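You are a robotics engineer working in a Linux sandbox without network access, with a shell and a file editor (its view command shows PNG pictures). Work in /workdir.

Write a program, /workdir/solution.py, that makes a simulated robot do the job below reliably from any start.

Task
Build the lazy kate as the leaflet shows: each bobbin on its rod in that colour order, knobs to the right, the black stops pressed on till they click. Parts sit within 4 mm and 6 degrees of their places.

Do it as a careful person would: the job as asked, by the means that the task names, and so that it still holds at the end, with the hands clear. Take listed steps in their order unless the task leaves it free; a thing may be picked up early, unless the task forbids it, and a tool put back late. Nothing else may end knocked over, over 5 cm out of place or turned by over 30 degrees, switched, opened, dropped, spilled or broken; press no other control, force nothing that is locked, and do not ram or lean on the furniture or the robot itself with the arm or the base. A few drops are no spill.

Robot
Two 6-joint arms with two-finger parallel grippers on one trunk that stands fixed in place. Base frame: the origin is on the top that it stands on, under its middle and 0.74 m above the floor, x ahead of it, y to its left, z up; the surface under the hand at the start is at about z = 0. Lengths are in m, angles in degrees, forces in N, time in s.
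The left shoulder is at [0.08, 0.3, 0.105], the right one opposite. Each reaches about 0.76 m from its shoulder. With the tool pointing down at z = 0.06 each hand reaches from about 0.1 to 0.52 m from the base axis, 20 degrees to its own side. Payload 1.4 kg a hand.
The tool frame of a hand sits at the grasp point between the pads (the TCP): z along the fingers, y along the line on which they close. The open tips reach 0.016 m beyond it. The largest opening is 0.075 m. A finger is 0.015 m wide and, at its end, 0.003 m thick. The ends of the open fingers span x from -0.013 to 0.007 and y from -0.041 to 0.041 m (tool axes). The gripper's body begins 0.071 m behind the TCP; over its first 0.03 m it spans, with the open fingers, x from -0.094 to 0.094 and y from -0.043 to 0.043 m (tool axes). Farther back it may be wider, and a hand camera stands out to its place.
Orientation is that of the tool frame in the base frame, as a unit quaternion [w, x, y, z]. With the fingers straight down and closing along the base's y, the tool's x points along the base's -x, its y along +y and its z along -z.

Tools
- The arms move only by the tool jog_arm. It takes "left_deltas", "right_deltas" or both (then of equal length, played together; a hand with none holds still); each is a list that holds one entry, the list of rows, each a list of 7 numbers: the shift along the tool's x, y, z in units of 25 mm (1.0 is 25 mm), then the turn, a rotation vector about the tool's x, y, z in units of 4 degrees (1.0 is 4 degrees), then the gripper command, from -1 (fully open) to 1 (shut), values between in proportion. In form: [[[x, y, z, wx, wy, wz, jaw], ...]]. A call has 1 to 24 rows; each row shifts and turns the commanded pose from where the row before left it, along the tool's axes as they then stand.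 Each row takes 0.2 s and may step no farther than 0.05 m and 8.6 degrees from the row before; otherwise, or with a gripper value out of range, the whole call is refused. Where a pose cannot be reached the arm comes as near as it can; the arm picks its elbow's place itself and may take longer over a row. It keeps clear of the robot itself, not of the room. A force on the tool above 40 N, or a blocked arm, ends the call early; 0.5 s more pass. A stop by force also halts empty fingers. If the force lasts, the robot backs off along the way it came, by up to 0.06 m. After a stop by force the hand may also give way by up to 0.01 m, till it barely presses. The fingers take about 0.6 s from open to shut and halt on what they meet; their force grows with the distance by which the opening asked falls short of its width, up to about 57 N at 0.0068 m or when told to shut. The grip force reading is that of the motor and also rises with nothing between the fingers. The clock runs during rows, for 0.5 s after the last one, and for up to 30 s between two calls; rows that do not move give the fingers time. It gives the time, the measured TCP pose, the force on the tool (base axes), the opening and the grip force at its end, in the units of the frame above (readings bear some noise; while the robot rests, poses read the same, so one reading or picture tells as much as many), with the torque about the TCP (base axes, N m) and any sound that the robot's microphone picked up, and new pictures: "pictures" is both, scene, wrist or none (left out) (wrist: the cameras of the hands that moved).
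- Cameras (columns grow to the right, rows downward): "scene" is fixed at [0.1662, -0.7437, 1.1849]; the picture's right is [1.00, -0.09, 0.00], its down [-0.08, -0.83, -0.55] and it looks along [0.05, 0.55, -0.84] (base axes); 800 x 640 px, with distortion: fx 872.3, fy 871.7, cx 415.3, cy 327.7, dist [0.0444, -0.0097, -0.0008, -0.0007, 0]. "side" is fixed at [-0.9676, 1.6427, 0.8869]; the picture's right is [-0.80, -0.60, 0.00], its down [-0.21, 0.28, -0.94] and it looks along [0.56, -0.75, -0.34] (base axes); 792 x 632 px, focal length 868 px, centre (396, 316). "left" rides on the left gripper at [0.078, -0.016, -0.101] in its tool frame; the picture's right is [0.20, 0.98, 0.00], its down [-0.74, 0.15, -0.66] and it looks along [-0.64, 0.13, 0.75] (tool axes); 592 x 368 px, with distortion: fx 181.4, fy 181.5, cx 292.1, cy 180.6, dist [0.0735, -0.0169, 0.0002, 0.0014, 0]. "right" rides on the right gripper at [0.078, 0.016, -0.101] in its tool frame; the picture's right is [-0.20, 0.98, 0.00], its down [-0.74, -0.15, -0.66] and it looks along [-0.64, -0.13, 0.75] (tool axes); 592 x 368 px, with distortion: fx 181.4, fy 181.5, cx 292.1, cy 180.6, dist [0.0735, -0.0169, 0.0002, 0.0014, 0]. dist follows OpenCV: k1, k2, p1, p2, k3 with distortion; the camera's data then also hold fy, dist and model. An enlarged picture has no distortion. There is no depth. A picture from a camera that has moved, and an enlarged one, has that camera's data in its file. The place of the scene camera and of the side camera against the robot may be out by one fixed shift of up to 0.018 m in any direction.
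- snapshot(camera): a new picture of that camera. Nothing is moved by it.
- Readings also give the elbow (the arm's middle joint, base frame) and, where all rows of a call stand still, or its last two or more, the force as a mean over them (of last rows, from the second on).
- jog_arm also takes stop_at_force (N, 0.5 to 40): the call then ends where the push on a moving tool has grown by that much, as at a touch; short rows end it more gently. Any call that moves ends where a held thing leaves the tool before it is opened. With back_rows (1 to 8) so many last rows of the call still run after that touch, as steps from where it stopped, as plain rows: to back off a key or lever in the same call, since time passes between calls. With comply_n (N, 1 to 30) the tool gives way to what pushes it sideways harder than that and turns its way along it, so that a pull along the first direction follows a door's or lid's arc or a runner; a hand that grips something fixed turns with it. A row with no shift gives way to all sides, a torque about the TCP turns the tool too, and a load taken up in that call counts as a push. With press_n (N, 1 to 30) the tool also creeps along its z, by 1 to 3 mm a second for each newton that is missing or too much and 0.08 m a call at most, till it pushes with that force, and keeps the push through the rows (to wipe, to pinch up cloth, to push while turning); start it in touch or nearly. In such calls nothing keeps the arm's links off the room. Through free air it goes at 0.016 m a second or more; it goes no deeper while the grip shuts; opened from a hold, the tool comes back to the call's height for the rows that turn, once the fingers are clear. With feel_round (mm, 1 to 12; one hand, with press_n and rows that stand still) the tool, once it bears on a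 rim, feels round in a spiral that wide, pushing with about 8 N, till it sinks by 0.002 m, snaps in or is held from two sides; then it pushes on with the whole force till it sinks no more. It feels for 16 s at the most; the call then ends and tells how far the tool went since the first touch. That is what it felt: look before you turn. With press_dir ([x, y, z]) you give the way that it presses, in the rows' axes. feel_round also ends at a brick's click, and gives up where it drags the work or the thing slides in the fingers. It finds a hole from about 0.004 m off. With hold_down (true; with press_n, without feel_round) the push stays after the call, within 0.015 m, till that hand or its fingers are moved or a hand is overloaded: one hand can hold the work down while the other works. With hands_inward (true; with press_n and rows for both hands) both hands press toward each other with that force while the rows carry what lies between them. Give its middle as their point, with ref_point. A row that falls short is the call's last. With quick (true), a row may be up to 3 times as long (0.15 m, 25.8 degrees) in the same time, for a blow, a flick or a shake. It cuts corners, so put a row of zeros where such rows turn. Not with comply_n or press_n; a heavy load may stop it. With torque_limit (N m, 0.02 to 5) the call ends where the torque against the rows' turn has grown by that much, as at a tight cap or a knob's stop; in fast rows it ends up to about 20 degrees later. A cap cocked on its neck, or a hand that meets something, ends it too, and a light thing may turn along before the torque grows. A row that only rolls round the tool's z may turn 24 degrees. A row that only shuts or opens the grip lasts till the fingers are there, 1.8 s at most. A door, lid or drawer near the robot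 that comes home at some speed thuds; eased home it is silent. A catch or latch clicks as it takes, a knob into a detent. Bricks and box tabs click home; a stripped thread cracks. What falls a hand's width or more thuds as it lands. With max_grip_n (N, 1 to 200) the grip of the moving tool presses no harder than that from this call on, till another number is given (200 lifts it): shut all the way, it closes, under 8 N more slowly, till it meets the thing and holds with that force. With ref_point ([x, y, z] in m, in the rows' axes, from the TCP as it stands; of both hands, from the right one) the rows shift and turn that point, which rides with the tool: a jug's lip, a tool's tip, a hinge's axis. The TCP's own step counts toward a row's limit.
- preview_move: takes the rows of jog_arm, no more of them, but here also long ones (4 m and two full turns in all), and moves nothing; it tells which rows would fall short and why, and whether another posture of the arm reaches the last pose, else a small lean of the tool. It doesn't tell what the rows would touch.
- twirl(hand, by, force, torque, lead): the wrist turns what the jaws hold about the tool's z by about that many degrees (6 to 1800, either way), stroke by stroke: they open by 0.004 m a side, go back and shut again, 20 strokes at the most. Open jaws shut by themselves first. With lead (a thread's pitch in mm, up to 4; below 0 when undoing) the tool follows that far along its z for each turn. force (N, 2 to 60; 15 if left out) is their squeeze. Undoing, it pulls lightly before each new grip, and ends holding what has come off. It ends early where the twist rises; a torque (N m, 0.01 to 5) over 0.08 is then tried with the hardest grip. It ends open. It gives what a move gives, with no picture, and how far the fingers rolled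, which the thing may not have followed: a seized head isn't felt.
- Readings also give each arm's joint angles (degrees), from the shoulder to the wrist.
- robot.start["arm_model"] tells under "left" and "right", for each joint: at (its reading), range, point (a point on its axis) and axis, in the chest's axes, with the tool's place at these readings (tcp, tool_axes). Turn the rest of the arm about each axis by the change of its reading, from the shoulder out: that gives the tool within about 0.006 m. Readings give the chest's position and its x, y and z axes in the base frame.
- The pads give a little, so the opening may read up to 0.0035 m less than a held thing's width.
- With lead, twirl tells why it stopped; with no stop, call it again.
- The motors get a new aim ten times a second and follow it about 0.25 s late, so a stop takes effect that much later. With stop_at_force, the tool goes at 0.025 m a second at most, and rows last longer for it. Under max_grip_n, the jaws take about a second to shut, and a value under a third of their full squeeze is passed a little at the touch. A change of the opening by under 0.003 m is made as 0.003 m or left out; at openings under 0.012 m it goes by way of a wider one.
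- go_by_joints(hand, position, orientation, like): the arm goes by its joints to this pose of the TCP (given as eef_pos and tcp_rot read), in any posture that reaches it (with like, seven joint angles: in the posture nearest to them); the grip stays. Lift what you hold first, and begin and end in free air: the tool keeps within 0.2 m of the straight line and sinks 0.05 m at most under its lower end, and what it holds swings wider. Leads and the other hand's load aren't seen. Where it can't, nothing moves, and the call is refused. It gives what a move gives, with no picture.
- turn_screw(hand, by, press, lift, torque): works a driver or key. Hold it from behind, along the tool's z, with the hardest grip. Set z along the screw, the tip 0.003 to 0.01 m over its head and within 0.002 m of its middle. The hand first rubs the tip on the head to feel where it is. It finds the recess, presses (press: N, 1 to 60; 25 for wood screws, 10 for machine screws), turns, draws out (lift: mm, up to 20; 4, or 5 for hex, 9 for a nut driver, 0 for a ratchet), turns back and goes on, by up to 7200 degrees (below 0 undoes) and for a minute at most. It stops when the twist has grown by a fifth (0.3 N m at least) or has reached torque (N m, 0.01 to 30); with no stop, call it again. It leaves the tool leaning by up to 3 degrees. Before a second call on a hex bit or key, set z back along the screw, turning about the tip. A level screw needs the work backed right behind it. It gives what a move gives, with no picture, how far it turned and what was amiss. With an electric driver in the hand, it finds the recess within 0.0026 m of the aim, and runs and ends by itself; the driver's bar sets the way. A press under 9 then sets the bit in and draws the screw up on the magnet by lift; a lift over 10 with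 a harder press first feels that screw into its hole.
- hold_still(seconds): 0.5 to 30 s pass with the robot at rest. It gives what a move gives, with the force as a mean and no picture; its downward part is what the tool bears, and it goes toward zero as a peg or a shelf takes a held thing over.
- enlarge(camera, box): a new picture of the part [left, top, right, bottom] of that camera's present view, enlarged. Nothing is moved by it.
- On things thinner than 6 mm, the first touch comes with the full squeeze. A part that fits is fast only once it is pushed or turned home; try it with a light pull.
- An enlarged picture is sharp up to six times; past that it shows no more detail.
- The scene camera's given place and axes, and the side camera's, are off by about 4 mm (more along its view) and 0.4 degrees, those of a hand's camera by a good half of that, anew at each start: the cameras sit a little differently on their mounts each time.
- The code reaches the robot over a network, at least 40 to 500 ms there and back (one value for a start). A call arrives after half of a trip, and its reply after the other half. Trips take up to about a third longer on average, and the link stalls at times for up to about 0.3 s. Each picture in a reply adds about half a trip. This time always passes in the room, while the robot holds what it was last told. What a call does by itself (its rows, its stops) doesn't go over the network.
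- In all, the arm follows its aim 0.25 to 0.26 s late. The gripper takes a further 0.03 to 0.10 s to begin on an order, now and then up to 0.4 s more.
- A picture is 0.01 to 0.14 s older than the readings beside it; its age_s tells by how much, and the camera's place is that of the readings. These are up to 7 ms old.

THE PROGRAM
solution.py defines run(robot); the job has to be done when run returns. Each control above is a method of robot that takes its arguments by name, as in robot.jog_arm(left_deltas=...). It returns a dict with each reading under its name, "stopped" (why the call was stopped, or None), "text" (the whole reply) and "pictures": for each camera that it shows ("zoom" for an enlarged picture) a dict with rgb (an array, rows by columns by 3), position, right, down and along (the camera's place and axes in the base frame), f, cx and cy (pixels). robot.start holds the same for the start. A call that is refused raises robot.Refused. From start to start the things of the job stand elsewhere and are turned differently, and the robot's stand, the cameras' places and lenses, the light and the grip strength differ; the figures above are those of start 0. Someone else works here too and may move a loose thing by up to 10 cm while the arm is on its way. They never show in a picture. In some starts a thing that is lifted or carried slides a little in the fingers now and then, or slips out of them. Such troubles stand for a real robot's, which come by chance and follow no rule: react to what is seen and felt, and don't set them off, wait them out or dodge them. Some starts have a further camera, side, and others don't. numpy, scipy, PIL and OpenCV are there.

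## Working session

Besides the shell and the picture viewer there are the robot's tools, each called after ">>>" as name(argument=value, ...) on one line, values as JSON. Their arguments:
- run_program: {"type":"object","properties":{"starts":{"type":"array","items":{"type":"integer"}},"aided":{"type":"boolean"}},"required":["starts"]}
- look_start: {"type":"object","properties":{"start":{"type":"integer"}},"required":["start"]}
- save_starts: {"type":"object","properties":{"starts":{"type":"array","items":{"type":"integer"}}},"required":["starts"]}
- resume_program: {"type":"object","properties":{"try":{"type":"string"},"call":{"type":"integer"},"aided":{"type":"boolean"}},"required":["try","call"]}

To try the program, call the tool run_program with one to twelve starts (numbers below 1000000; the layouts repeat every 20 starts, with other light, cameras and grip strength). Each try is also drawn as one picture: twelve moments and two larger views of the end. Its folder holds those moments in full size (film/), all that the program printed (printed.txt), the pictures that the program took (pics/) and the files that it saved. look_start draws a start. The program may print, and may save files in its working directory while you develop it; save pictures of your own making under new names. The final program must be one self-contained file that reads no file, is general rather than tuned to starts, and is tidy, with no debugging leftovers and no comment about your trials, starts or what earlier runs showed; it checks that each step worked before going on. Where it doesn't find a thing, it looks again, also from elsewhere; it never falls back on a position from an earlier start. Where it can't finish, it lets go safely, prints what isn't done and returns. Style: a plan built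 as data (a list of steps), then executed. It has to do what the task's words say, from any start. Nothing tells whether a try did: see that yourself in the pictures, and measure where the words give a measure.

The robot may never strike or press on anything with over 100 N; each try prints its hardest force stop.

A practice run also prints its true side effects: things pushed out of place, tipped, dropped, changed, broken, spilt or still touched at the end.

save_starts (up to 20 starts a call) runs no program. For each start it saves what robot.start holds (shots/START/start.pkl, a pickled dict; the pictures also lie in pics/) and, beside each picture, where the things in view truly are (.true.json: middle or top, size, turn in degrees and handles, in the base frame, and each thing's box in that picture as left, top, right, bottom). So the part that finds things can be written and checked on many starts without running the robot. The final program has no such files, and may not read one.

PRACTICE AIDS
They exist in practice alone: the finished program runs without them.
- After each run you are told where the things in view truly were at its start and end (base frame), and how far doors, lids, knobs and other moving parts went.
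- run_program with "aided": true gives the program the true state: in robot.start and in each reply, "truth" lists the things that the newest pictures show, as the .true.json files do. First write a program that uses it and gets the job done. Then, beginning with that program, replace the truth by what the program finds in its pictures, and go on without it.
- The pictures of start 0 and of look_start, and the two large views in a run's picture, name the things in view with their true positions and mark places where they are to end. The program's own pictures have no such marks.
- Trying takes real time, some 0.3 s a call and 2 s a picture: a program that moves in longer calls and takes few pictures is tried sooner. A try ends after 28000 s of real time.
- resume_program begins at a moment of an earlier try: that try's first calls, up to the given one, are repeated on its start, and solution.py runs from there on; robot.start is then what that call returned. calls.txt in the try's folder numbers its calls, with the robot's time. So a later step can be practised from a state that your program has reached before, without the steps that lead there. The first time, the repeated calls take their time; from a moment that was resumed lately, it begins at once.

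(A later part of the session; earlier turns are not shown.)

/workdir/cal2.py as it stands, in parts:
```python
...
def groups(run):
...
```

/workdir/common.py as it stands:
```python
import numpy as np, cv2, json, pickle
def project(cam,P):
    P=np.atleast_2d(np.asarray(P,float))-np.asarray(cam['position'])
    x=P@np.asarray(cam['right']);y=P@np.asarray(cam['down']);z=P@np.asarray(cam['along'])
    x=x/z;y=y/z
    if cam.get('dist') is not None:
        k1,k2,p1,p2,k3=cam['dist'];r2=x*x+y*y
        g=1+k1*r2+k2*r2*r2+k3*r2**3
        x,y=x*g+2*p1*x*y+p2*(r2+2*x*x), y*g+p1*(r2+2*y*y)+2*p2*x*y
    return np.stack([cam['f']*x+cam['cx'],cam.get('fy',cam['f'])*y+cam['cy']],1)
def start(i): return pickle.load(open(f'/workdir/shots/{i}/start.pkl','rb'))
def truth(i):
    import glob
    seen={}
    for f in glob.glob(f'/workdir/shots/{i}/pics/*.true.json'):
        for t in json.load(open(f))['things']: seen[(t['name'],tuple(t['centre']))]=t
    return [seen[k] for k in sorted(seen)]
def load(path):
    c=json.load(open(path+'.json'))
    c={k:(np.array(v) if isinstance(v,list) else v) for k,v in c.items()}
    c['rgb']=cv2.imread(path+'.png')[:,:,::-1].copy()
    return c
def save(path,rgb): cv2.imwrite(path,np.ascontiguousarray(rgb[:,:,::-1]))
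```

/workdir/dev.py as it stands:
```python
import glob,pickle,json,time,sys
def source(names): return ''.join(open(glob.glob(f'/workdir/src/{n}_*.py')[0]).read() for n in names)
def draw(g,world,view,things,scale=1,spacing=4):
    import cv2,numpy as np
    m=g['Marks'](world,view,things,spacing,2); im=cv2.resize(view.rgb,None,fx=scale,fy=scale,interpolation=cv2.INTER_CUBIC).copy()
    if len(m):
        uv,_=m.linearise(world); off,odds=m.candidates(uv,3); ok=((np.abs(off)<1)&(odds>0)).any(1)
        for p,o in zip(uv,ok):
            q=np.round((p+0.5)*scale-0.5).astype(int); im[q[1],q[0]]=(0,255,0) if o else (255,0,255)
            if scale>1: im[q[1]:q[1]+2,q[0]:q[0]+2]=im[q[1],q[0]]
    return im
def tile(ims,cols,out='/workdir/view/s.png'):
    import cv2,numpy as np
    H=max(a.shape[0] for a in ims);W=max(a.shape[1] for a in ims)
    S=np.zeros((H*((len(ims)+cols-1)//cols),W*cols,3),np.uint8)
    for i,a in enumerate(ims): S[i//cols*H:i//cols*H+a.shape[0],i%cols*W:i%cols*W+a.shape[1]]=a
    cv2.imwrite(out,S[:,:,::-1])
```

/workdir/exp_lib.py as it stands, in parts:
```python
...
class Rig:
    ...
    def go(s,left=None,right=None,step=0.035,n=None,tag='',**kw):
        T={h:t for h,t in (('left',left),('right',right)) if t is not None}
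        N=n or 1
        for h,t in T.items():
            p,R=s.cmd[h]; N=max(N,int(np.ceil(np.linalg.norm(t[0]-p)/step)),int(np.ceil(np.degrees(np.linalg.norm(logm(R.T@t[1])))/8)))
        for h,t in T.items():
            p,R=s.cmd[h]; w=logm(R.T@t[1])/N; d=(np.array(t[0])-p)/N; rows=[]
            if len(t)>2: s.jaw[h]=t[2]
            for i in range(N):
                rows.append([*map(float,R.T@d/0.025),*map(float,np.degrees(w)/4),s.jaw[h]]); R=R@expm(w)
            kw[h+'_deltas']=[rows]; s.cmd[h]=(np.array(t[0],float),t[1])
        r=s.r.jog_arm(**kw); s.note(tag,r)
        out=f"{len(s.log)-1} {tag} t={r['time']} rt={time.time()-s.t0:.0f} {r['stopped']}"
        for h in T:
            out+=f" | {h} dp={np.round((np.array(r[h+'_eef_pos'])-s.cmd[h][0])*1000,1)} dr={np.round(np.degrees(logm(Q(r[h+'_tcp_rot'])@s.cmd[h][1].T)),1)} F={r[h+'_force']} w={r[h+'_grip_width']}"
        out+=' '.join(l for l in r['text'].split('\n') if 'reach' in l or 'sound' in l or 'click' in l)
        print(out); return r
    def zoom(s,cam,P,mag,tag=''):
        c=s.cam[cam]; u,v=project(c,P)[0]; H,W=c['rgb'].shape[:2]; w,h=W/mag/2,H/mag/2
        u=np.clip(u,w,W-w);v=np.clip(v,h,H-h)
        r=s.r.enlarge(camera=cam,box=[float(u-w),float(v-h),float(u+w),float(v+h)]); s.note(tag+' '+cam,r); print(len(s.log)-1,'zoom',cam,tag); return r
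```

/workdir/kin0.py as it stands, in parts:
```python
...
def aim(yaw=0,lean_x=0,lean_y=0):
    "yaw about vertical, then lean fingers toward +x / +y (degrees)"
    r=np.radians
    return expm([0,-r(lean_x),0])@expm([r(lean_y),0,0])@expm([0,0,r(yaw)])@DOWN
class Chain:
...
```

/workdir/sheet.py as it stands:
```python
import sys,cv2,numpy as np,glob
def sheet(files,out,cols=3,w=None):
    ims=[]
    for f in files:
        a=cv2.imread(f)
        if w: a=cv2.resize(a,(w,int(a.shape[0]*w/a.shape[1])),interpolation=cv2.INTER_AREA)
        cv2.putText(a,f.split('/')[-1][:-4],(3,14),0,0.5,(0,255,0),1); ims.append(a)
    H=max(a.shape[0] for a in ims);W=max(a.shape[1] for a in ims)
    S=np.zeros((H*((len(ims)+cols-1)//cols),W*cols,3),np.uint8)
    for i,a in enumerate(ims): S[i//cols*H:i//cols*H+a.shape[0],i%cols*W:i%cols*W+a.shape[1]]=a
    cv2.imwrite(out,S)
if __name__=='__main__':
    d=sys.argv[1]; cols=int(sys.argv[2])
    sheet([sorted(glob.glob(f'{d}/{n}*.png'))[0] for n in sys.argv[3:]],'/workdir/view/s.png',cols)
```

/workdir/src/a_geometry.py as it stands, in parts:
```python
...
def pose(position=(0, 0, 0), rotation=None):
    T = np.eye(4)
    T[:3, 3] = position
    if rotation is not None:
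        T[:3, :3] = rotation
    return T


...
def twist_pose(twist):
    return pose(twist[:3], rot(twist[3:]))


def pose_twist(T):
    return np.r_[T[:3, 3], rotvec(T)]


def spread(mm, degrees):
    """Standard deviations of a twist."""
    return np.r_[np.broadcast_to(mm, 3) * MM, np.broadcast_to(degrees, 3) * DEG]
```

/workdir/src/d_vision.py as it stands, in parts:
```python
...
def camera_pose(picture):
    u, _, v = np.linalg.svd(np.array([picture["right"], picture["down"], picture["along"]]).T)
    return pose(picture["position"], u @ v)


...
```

View /workdir/view/s2.png

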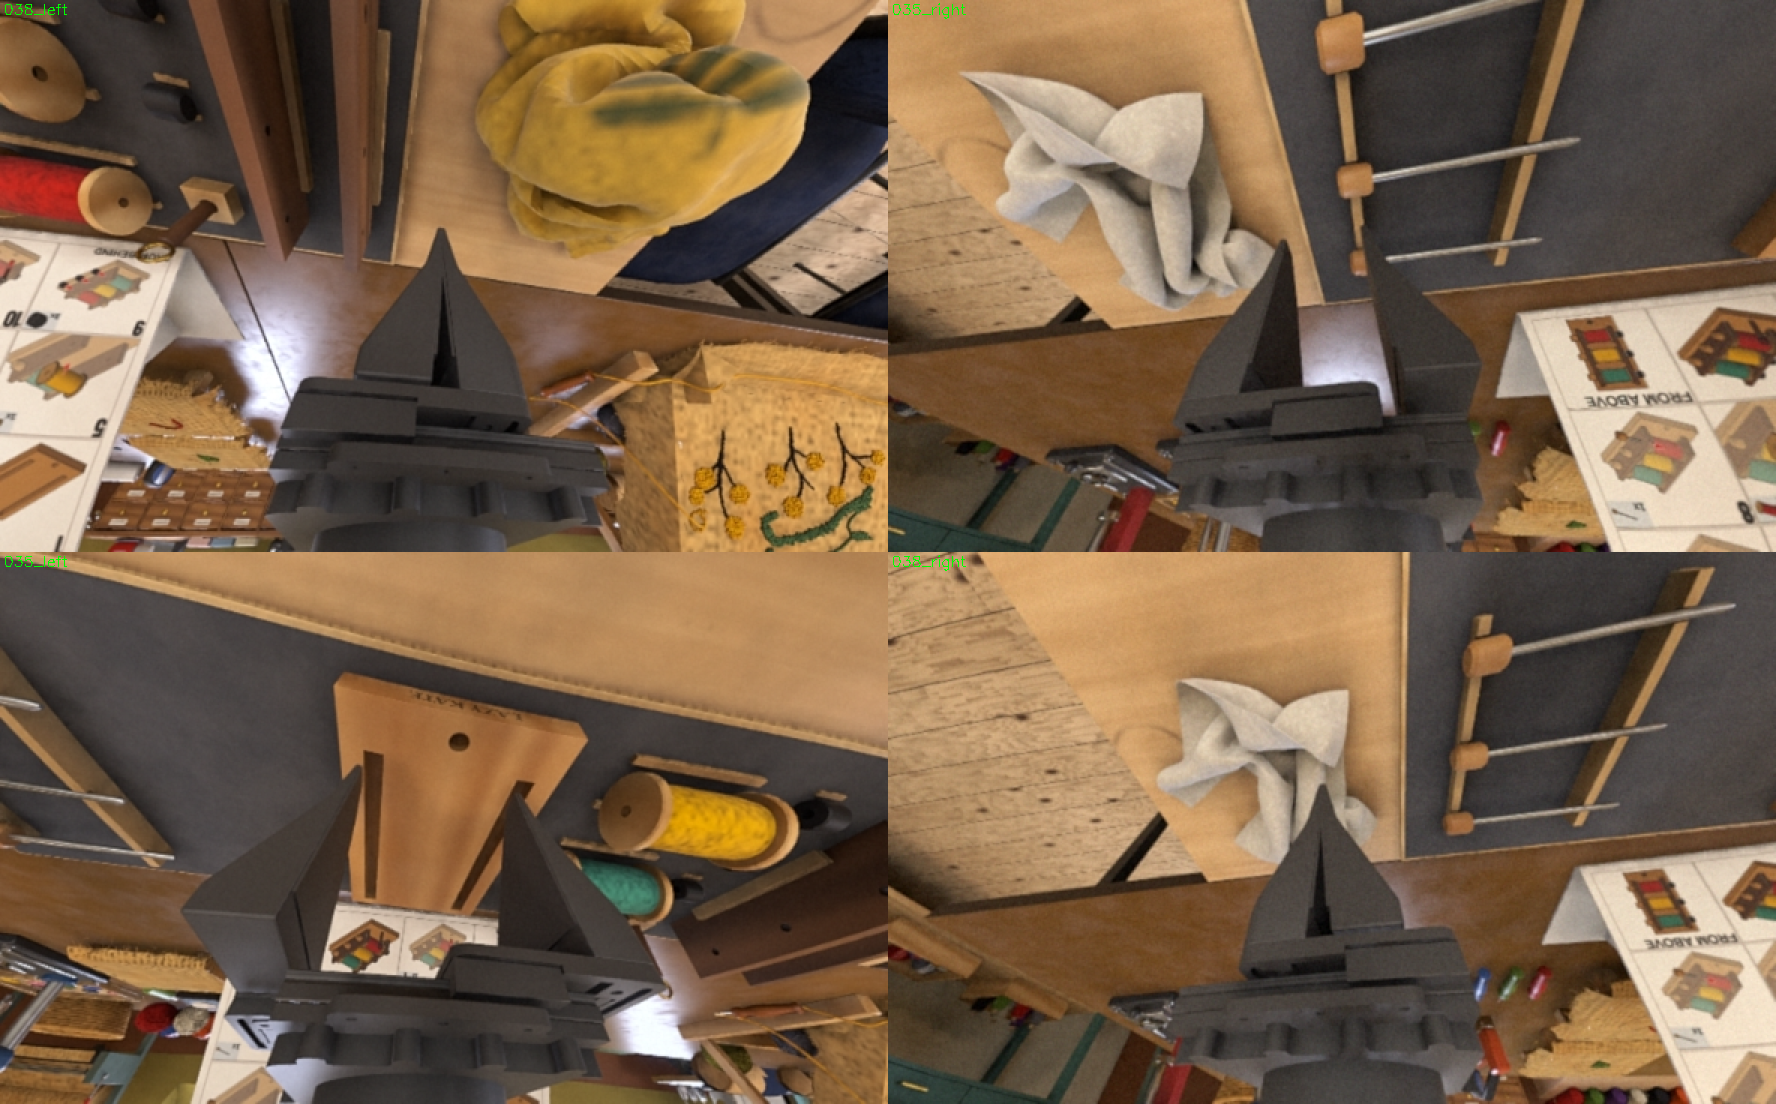

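```bash
cd /workdir; cat > cal4.py <<'EOF'
from cal2 import *; from kin0 import Chain,Q
from common import start
from scipy.optimize import least_squares
np.set_printoptions(precision=2,suppress=True,linewidth=200)
cache=pickle.load(open('cams.pkl','rb'))
for run,st in (('004_start4',4),('004_start13',13)):
  for side in('left','right'):
    ch=Chain(start(st),side); rows=[]
    for gi,(r,c,pic,zs) in enumerate(groups(run)):
        if c!=side: continue
        q=np.radians(np.array(r[side+'_joint angles'])[[0,1,3,4,5,6]]); Tr=pose(r[side+'_eef_pos'],Q(r[side+'_tcp_rot'])); Tc=camera_pose(pic)
        rows.append((q,Tr,Tc,cache[run,gi],np.array(r[side+'_force']),np.array(r[side+'_torque'])))
    M=np.array([pose_twist(inv(a[1])@a[2]) for a in rows]); print(run,side,'mount',M.mean(0)/spread(1,1),M.std(0)/spread(1,1))
    E=np.array([pose_twist(inv(pose(*ch.fk(a[0])[:2]))@a[1]) for a in rows]); print('  fk-vs-read',E.mean(0)/spread(1,1),E.std(0)/spread(1,1))
    def grav(q):
        p,R,J,pt=ch.fk(q); pts=[(pt[1]+pt[2])/2,(pt[2]+pt[3])/2,pt[3],pt[4],p-0.12*R[:,2]]; ms=[1.2,0.9,0.4,0.4,0.9]; first=[1,2,2,3,5]; g=np.zeros(6)
        for P,m,f in zip(pts,ms,first):
            for j in range(f+1): g[j]+=J[3:,j]@np.cross(P-pt[j],[0,0,-9.8*m])
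        return g
    def res(x,mode,prior=True):
        out=[]
        for q,Tr,Tc,Tt,F,Tq in rows:
            J=ch.fk(q)[2]; tau=J.T@np.r_[F,Tq]
            dq=x[:6]*DEG+(x[18:24]*DEG*grav(q) if mode>0 else 0)+(x[24:30]*DEG*tau if mode>1 else 0)
            T=twist_pose(x[12:18]*spread(1,1))@pose(*ch.fk(q+dq)[:2])@inv(pose(*ch.fk(q)[:2]))@Tc@twist_pose(x[6:12]*spread(1,1))
            out.append(pose_twist(inv(T)@Tt)/spread(1,1))
        out=np.array(out)
        return np.r_[(out/[.4,.4,.4,.1,.1,.1]).ravel(),x[:6]/2,x[6:9]/2,x[9:12]/0.25,x[12:15]/1,x[15:18]/0.1,x[18:24]/1,x[24:30]/1] if prior else out
    for mode in(0,1,2):
        x=least_squares(res,np.zeros(30),args=(mode,)).x; print('  mode',mode,'rms',res(x,mode,False).std(0),'dq',x[:6],'mount',x[6:12]); 
        if mode: print('       base',x[12:18],'sag',x[18:24],'fr',x[24:30])
print(grav(ch.at))
EOF
python3 cal4.py
```

```text
004_start4 left mount [  78.11  -16.1  -100.52  -34.35  -27.96   74.67] [0.18 0.2  0.2  0.06 0.05 0.05]
  fk-vs-read [-0.01 -0.26  0.07  0.03 -0.01 -0.  ] [0.19 0.2  0.22 0.07 0.07 0.07]
  mode 0 rms [0.52 0.39 0.49 0.21 0.13 0.14] dq [ 0.02  0.47  0.62 -2.93 -1.25 -0.25] mount [-0.3   0.64  2.88 -0.14  0.04  0.06]
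  mode 1 rms [0.47 0.35 0.51 0.15 0.13 0.16] dq [ 0.07  0.07 -0.77 -2.44 -1.19 -0.21] mount [-0.14 -1.35  4.03 -0.05  0.1   0.11]
       base [-6.7   0.14 -1.33  0.24 -0.9   0.35] sag [-0.    0.05  0.16  0.58  0.3   0.29] fr [0. 0. 0. 0. 0. 0.]
  mode 2 rms [0.45 0.34 0.51 0.15 0.12 0.15] dq [ 0.09 -0.06 -1.51 -2.38 -1.15 -0.22] mount [-0.09 -1.38  4.02 -0.07  0.1   0.1 ]
       base [-6.86  0.05 -1.23  0.22 -0.85  0.36] sag [-0.    0.07  0.29  0.47  0.17  0.24] fr [ 0.02 -0.19  0.04 -0.09  0.27  0.2 ]
004_start4 right mount [  77.66   16.07 -101.25  -29.48  -36.23   96.78] [0.22 0.35 0.18 0.05 0.05 0.04]
  fk-vs-read [ 0.15 -0.    0.05 -0.02  0.01  0.02] [0.2  0.21 0.21 0.04 0.06 0.05]
  mode 0 rms [0.89 0.99 0.95 0.36 0.14 0.18] dq [ 0.15  0.54  0.27  2.36  2.1  -1.16] mount [ 0.36 -0.15 -2.39 -0.01  0.13  0.06]
  mode 1 rms [0.78 0.9  0.78 0.24 0.18 0.19] dq [ 0.09  0.92  0.    2.28  2.33 -1.25] mount [ 0.43 -1.5  -2.45  0.41  0.13  0.06]
       base [ 8.48  2.39 -3.34  0.04 -0.63  0.47] sag [-0.   -0.07 -0.01  1.23  1.6   0.96] fr [0. 0. 0. 0. 0. 0.]
  mode 2 rms [0.79 0.85 0.72 0.19 0.15 0.19] dq [ 0.13  1.   -1.25  2.54  2.32 -1.24] mount [ 0.25 -1.61 -1.95  0.17  0.03 -0.02]
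       base [ 8.16  2.71 -2.89  0.12 -0.56  0.45] sag [ 0.   -0.08  0.2   1.05  1.05  1.26] fr [-0.07 -0.08  0.02 -0.13  2.01  0.96]
004_start13 left mount [  78.11  -16.14 -100.57  -34.33  -27.89   74.67] [0.2  0.16 0.13 0.07 0.05 0.05]
  fk-vs-read [-0.07 -0.08  0.02 -0.03 -0.03 -0.03] [0.17 0.24 0.19 0.06 0.05 0.05]
  mode 0 rms [0.4  0.51 0.36 0.18 0.12 0.11] dq [ 0.61  0.23  0.14 -3.51  0.51  1.22] mount [-1.33 -0.04 -0.57  0.31 -0.11 -0.06]
  mode 1 rms [0.44 0.45 0.36 0.13 0.13 0.11] dq [ 0.61  0.17  0.77 -3.3   0.48  1.21] mount [-1.25 -1.04 -0.    0.31 -0.07 -0.03]
       base [-10.44  -0.92  -0.52   0.03  -0.66   0.54] sag [-0.    0.   -0.16  0.59 -0.07 -0.03] fr [0. 0. 0. 0. 0. 0.]
  mode 2 rms [0.43 0.46 0.3  0.12 0.12 0.12] dq [ 0.56  0.05  0.78 -3.16  0.51  1.22] mount [-1.27 -1.51  0.3   0.3  -0.07 -0.03]
       base [-10.18  -0.97  -0.47   0.01  -0.66   0.52] sag [ 0.    0.01 -0.17  0.66 -0.07  0.18] fr [-0.63  0.17 -0.07  0.03 -0.09  0.05]
004_start13 right mount [  78.15   16.   -101.32  -29.54  -36.17   96.79] [0.19 0.15 0.17 0.03 0.08 0.05]
  fk-vs-read [-0.01 -0.09 -0.02  0.02 -0.02 -0.02] [0.23 0.22 0.26 0.06 0.06 0.06]
  mode 0 rms [0.7  1.09 1.09 0.38 0.13 0.21] dq [-1.14  0.73  0.62  1.47 -2.49 -2.28] mount [-0.64  0.41 -0.89  0.24  0.04  0.04]
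  mode 1 rms [0.59 1.04 0.87 0.26 0.16 0.22] dq [-1.26  1.36 -2.35  1.49 -2.32 -2.43] mount [-0.7  -1.54 -0.35  0.59  0.03  0.  ]
       base [ 7.06  0.31 -3.35 -0.11 -0.97  0.37] sag [-0.   -0.09  0.48  1.09  1.16  0.95] fr [0. 0. 0. 0. 0. 0.]
  mode 2 rms [0.7  1.02 0.8  0.25 0.14 0.22] dq [-1.2   1.23 -2.73  1.46 -2.16 -2.41] mount [-0.69 -1.54 -0.21  0.64  0.08  0.05]
       base [ 6.59  0.03 -3.18 -0.13 -0.88  0.34] sag [ 0.   -0.08  0.54  0.99  1.81  0.45] fr [ 0.26 -0.11  0.03 -0.08  1.74  1.11]
[ 0.    8.54  5.06 -0.22  0.   -0.  ]
```

```bash
cd /workdir; sed -i 's/print(out); return r/print(out,file=open("log.txt","a")); return r/; s/; print(len(s.log)-1,.zoom.,cam,tag)//' exp_lib.py; cat > solution.py <<'EOF'
import sys; sys.path.insert(0,'/workdir')
from exp_lib import *
def run(robot):
    g=Rig(robot)
    b=np.array([t for t in robot.start['truth'] if t['name']=='lazy kate base'][0]['centre']); b[2]=0
    P=lambda x,y,z: b+[x,y,z]
    c=robot.start['pictures']['side']['position']
    p=P(0.0,-0.17,0.08); v=(c-p-[0,0,0.04]); v/=np.linalg.norm(v)
    z=-np.array([0,0,1.]); z-=v*(z@v); z/=np.linalg.norm(z)
    R1=np.c_[v,np.cross(z,v),z]; R2=np.c_[np.cross(v,z),v,z]
    if R2[0,0]>0.9 or R2[1,0]>0: R2=R2@np.diag([-1,-1,1])
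    R3=R2@np.diag([-1,-1,1])
    for R in (R1,R3):
      for jaw in (-1,0.4):
        g.go((P(0,0.05,0.1),aim(0,10),jaw),(p,R,jaw),n=5,pictures='wrist')
        g.zoom('right',p+[0,0,0.0],1.6); g.zoom('side',p-0.05*z,4.5)
    for jaw in (-1,-0.2,0.4,0.7):
        g.go((P(0.02,0.01,0.06),aim(-30,10),jaw),(P(0.0,-0.25,0.09),aim(0,0),jaw),n=5,pictures='wrist')
        g.zoom('left',P(0.02,0.01,0.08),1.7)
    for jaw in (-1,-0.2,0.4,0.7):
        g.go((P(0.02,0.25,0.13),aim(0,10),jaw),(P(0.02,-0.01,0.06),aim(30,10),jaw),n=5,pictures='wrist')
        g.zoom('right',P(0.02,-0.01,0.08),1.7)
EOF
```

```text
(no output)
```

>>> run_program(starts=[4], aided=true)

```text
start 4: the program ran to its end; ended at 26 s after 28 calls; force stops 0; side effects: none; picture: runs/005_start4/film.png
truly, at the start (base frame, m): kate side board middle [0.317, 0.34, 0.039], turned -90.0 degrees; kate side board middle [0.317, 0.4, 0.039], turned -90.0 degrees; red plying bobbin middle [0.411, 0.17, 0.035], turned 0.0 degrees; bobbin rod middle [0.242, -0.308, 0.027], turned -178.0 degrees; yellow plying bobbin middle [0.231, 0.17, 0.035], turned 0.0 degrees; bobbin rod middle [0.317, -0.308, 0.027], turned -178.0 degrees; teal plying bobbin middle [0.321, 0.17, 0.035], turned 0.0 degrees; bobbin rod middle [0.392, -0.308, 0.027], turned -178.0 degrees; yarn guide post middle [0.407, 0.27, 0.054], turned -90.0 degrees; rod stop middle [0.219, 0.27, 0.019], turned 0.0 degrees; rod stop middle [0.274, 0.27, 0.019], turned 0.0 degrees; rod stop middle [0.329, 0.27, 0.019], turned 0.0 degrees; cream napkin middle [0.327, -0.542, 0.022], its own corners [[0.408, -0.472, 0.001], [0.369, -0.593, 0.001], [0.342, -0.657, 0.001], [0.297, -0.487, 0.045]], 24% lying open; yellow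 t-shirt middle [0.286, 0.58, 0.032], its own corners (two of the hem, then the upper outer ends) [[0.29, 0.501, 0.001], [0.282, 0.573, 0.001], [0.384, 0.629, 0.001], [0.209, 0.525, 0.001]], the middle of its top edge [0.308, 0.664, 0.005], 20% lying open; lazy kate base middle [0.315, 0.005, 0.018], turned -90.0 degrees; lazy kate kit board middle [0.317, 0.005, 0.014], turned -90.0 degrees
truly, at the end (base frame, m): kate side board middle [0.317, 0.34, 0.039], turned -90.0 degrees; kate side board middle [0.317, 0.4, 0.039], turned -90.0 degrees; red plying bobbin middle [0.411, 0.17, 0.035], turned 0.0 degrees; bobbin rod middle [0.242, -0.308, 0.027], turned -178.0 degrees; yellow plying bobbin middle [0.231, 0.17, 0.035], turned 0.0 degrees; bobbin rod middle [0.317, -0.308, 0.027], turned -178.0 degrees; teal plying bobbin middle [0.321, 0.17, 0.035], turned 0.0 degrees; bobbin rod middle [0.392, -0.308, 0.027], turned -178.0 degrees; yarn guide post middle [0.407, 0.27, 0.054], turned -90.0 degrees; rod stop middle [0.219, 0.27, 0.019], turned 0.0 degrees; rod stop middle [0.274, 0.27, 0.019], turned 0.0 degrees; rod stop middle [0.329, 0.27, 0.019], turned 0.0 degrees; lazy kate base middle [0.315, 0.005, 0.018], turned -90.0 degrees; lazy kate kit board middle [0.317, 0.005, 0.014], turned -90.0 degrees; lazy kate leaflet middle [0.596, 0.006, 0.133], turned -87.0 degrees; yellow t-shirt middle [0.286, 0.58, 0.032], its own corners (two of the hem, then the upper outer ends) [[0.29, 0.501, 0.001], [0.282, 0.573, 0.001], [0.384, 0.629, 0.001], [0.209, 0.525, 0.001]], the middle of its top edge [0.308, 0.664, 0.005], 20% lying open
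```

```bash
cd /workdir; ls runs/005*/pics/*zoom.png | xargs -n1 basename | tr '\n' ' '; grep -c reach runs/005*/log.txt; python3 - <<'EOF'
from sheet import sheet
import glob
z=sorted(glob.glob('/workdir/runs/005*/pics/*zoom.png'))
sheet([z[1],z[3],z[5],z[7]],'view/s.png',2)
EOF
```

```text
002_zoom.png 003_zoom.png 005_zoom.png 006_zoom.png 009_zoom.png 010_zoom.png 012_zoom.png 013_zoom.png 015_zoom.png 018_zoom.png 020_zoom.png 022_zoom.png 025_zoom.png 027_zoom.png 029_zoom.png 032_zoom.png 0
```

View /workdir/view/s.png

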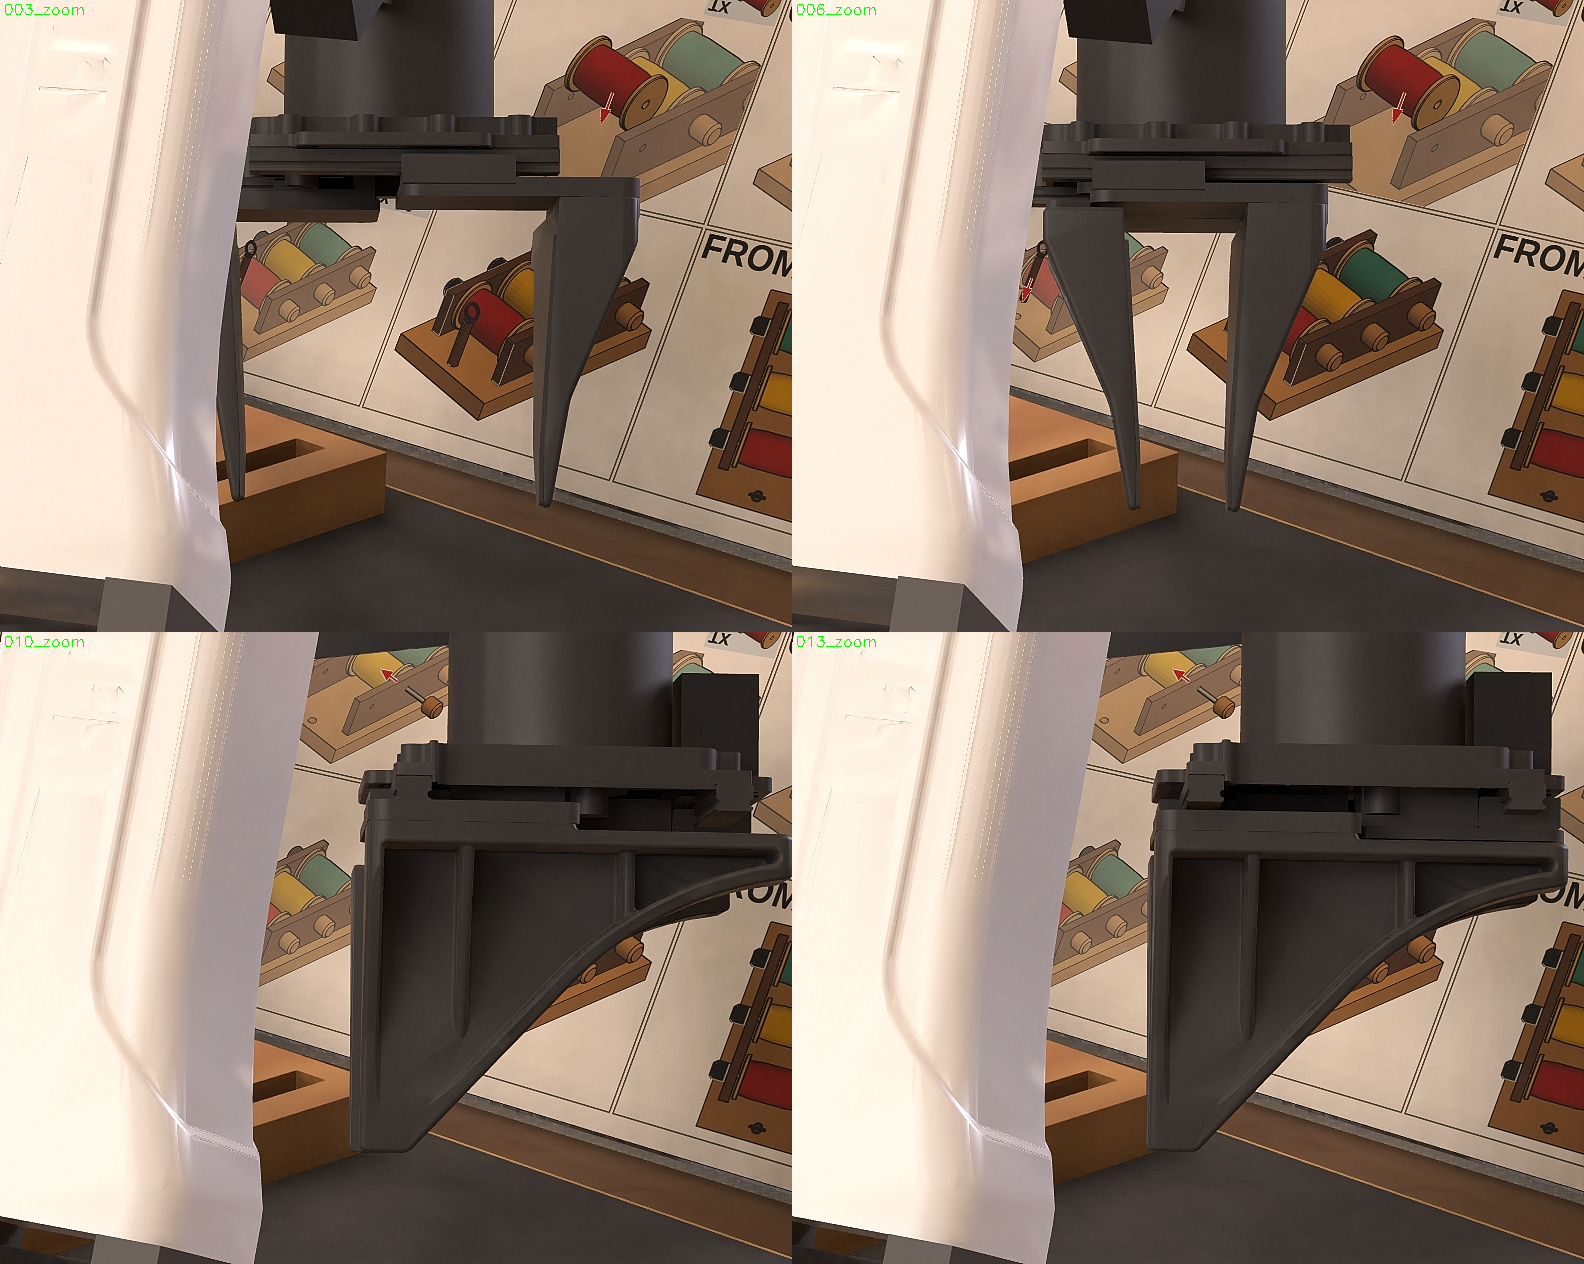

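```bash
cd /workdir; ls; ls src runs; cat src/a_geometry.py src/b_shapes.py
```

```text
__pycache__
cal1.py
cal2.py
cal3.py
cal4.py
cams.pkl
common.py
dev.py
dims.json
exp_lib.py
kin0.py
pics
runs
sheet.py
shots
solution.py
src
start0
truth_all.txt
view
runs:
002_start2
003_start2
004_start13
004_start4
005_start4

src:
a_geometry.py
b_shapes.py
d_vision.py
import cv2
import numpy as np
from scipy.ndimage import gaussian_filter1d
from scipy.spatial import ConvexHull
from scipy.spatial.transform import Rotation

MM = 0.001
DEG = np.pi / 180
X, Y, Z = np.eye(3)


# ---------------------------------------------------------------- rigid motions

def rot(vector):
    return Rotation.from_rotvec(vector).as_matrix()


def rotvec(matrix):
    return Rotation.from_matrix(matrix[:3, :3]).as_rotvec()


def pose(position=(0, 0, 0), rotation=None):
    T = np.eye(4)
    T[:3, 3] = position
    if rotation is not None:
        T[:3, :3] = rotation
    return T


def shift(x=0.0, y=0.0, z=0.0):
    """A translation given in millimetres."""
    return pose(np.array([x, y, z]) * MM)


def turn(axis, degrees):
    return pose(rotation=rot(axis * degrees * DEG))


def inv(T):
    return pose(-T[:3, :3].T @ T[:3, 3], T[:3, :3].T)


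def apply(T, points):
    return np.asarray(points) @ T[:3, :3].T + T[:3, 3]


def unit(v):
    return v / (np.linalg.norm(v, axis=-1, keepdims=True) + 1e-12)


def skew(v):
    return np.cross(np.eye(3), v)


def adjoint(T):
    """Carries a twist (shift, turn) from the frame T into the frame that T is given in."""
    R = T[:3, :3]
    return np.block([[R, skew(T[:3, 3]) @ R], [np.zeros((3, 3)), R]])


def twist_pose(twist):
    return pose(twist[:3], rot(twist[3:]))


def pose_twist(T):
    return np.r_[T[:3, 3], rotvec(T)]


def spread(mm, degrees):
    """Standard deviations of a twist."""
    return np.r_[np.broadcast_to(mm, 3) * MM, np.broadcast_to(degrees, 3) * DEG]


# ---------------------------------------------------------------- shapes (sizes in millimetres)

COLOURS = {
    "mat": (75, 72, 75), "rail": (185, 140, 82), "base": (215, 148, 82), "board": (125, 74, 48),
    "flange": (205, 152, 92), "knob": (205, 135, 75), "steel": (175, 165, 150), "stop": (50, 47, 49),
    "post": (110, 62, 38), "finger": (70, 67, 65),
    "red": (195, 28, 22), "teal": (70, 145, 112), "yellow": (235, 168, 25),
}
UNKNOWN, SCREEN = "unknown", "screen"


def tone(rgb):
    """Log brightness and two log colour ratios: their steps don't depend on gain or colour cast."""
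    log = np.log(np.asarray(rgb, np.float32) + 12)
    r, g, b = log[..., 0], log[..., 1], log[..., 2]
    return np.stack([(r + g + b) / 3, r - g, g - b], -1)


def circle(centre, axis, radius, count):
    a = np.roll(axis, 1)
    angle = np.linspace(0, 2 * np.pi, count, endpoint=False)[:, None]
    radial = np.cos(angle) * a + np.sin(angle) * np.cross(axis, a)
    return centre + radius * radial, radial


class Shape:
    """Convex solids, which hide things and give colours, and the edges that show in a picture."""

    def __init__(self):
        self.solids, self.edges, self.tubes = [], [], []

    def solid(self, corners, material):
        corners = np.asarray(corners, float) * MM
        planes = np.unique(ConvexHull(corners).equations.round(6), axis=0)
        centre = (corners.min(0) + corners.max(0)) / 2
        self.solids.append((planes, centre, np.linalg.norm(corners - centre, axis=1).max(), material))
        return self

    def line(self, a, b, hollow=(0, 0, 0)):
        """A straight edge; `hollow` points to the side on which a recess lies."""
        a, b = np.asarray(a, float), np.asarray(b, float)
        length = np.linalg.norm(b - a)
        count = max(int(round(length)), 2)
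        points = a + (np.arange(count)[:, None] + 0.5) / count * (b - a)
        self.edges.append(np.c_[points * MM, np.tile(np.r_[(b - a) / count * MM, hollow], (count, 1))])
        return self

    def ring(self, centre, axis, radius, hollow=False):
        points, radial = circle(np.asarray(centre, float), axis, radius, 96)
        steps = np.cross(axis, radial) * radius * 2 * np.pi / 96
        self.edges.append(np.c_[points * MM, steps * MM, -radial * hollow])
        return self

    def box(self, centre, size, material, edges=True):
        signs = np.array([[x, y, z] for x in (-1, 1) for y in (-1, 1) for z in (-1, 1)])
        corners = np.asarray(centre) + signs * np.asarray(size) / 2
        for i in range(8):
            for bit in (1, 2, 4):
                if edges and not i & bit:
                    self.line(corners[i], corners[i | bit])
        return self.solid(corners, material)

    def lathe(self, axis, profile, material, rings=None):
        """A convex turned solid; the profile lists (place along the axis, radius)."""
        for i in range(len(profile)) if rings is None else rings:
            self.ring(axis * profile[i][0], axis, profile[i][1])
        self.tubes += [(axis, *np.array([*a, *b]) * MM) for a, b in zip(profile, profile[1:])]
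        return self.solid(np.vstack([circle(axis * h, axis, r, 24)[0] for h, r in profile]), material)

    def outline(self, eye):
        """Rows of (point, step along the edge, side of a recess) for an eye in the shape's frame."""
        rows = list(self.edges)
        for axis, h0, r0, h1, r1 in self.tubes:
            across = eye - axis * (eye @ axis)
            cos = (r0 + (r1 - r0) / (h1 - h0) * (eye @ axis - h0)) / (np.linalg.norm(across) + 1e-9)
            if abs(cos) < 0.99:
                count = max(int(round(2 * abs(h1 - h0) / MM)), 2)
                share = (np.arange(count)[:, None] + 0.5) / count
                for side in (-1, 1):
                    radial = cos * unit(across) + side * np.sqrt(1 - cos * cos) * np.cross(axis, unit(across))
                    a, b = axis * h0 + r0 * radial, axis * h1 + r1 * radial
                    rows.append(np.c_[a + share * (b - a), np.tile(np.r_[(b - a) / count, 0, 0, 0], (count, 1))])
        return np.vstack(rows) if rows else np.zeros((0, 9))

    def hits(self, eye, rays):
        """For each solid that some rays may meet: those rays, where they enter it and its core, and the face."""
        for planes, centre, radius, material in self.solids:
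            along = rays @ (centre - eye)
            gap2 = np.sum((centre - eye) ** 2)
            near = np.flatnonzero((gap2 - along ** 2 < radius ** 2) & (along > -radius))
            if not len(near):
                continue
            rate = rays[near] @ planes[:, :3].T
            rate[np.abs(rate) < 1e-9] = 1e-9
            height = planes[:, :3] @ eye + planes[:, 3]
            entries = []
            for skin in (0.3 * MM, 0.0):
                t = -(height + skin) / rate
                inward = np.where(rate < 0, t, -np.inf)
                first = inward.max(1)
                entries.append(np.where((first < np.where(rate > 0, t, np.inf).min(1)) & (first > 0), first, np.inf))
            yield near, entries[1], entries[0], planes[inward.argmax(1), :3], material
```

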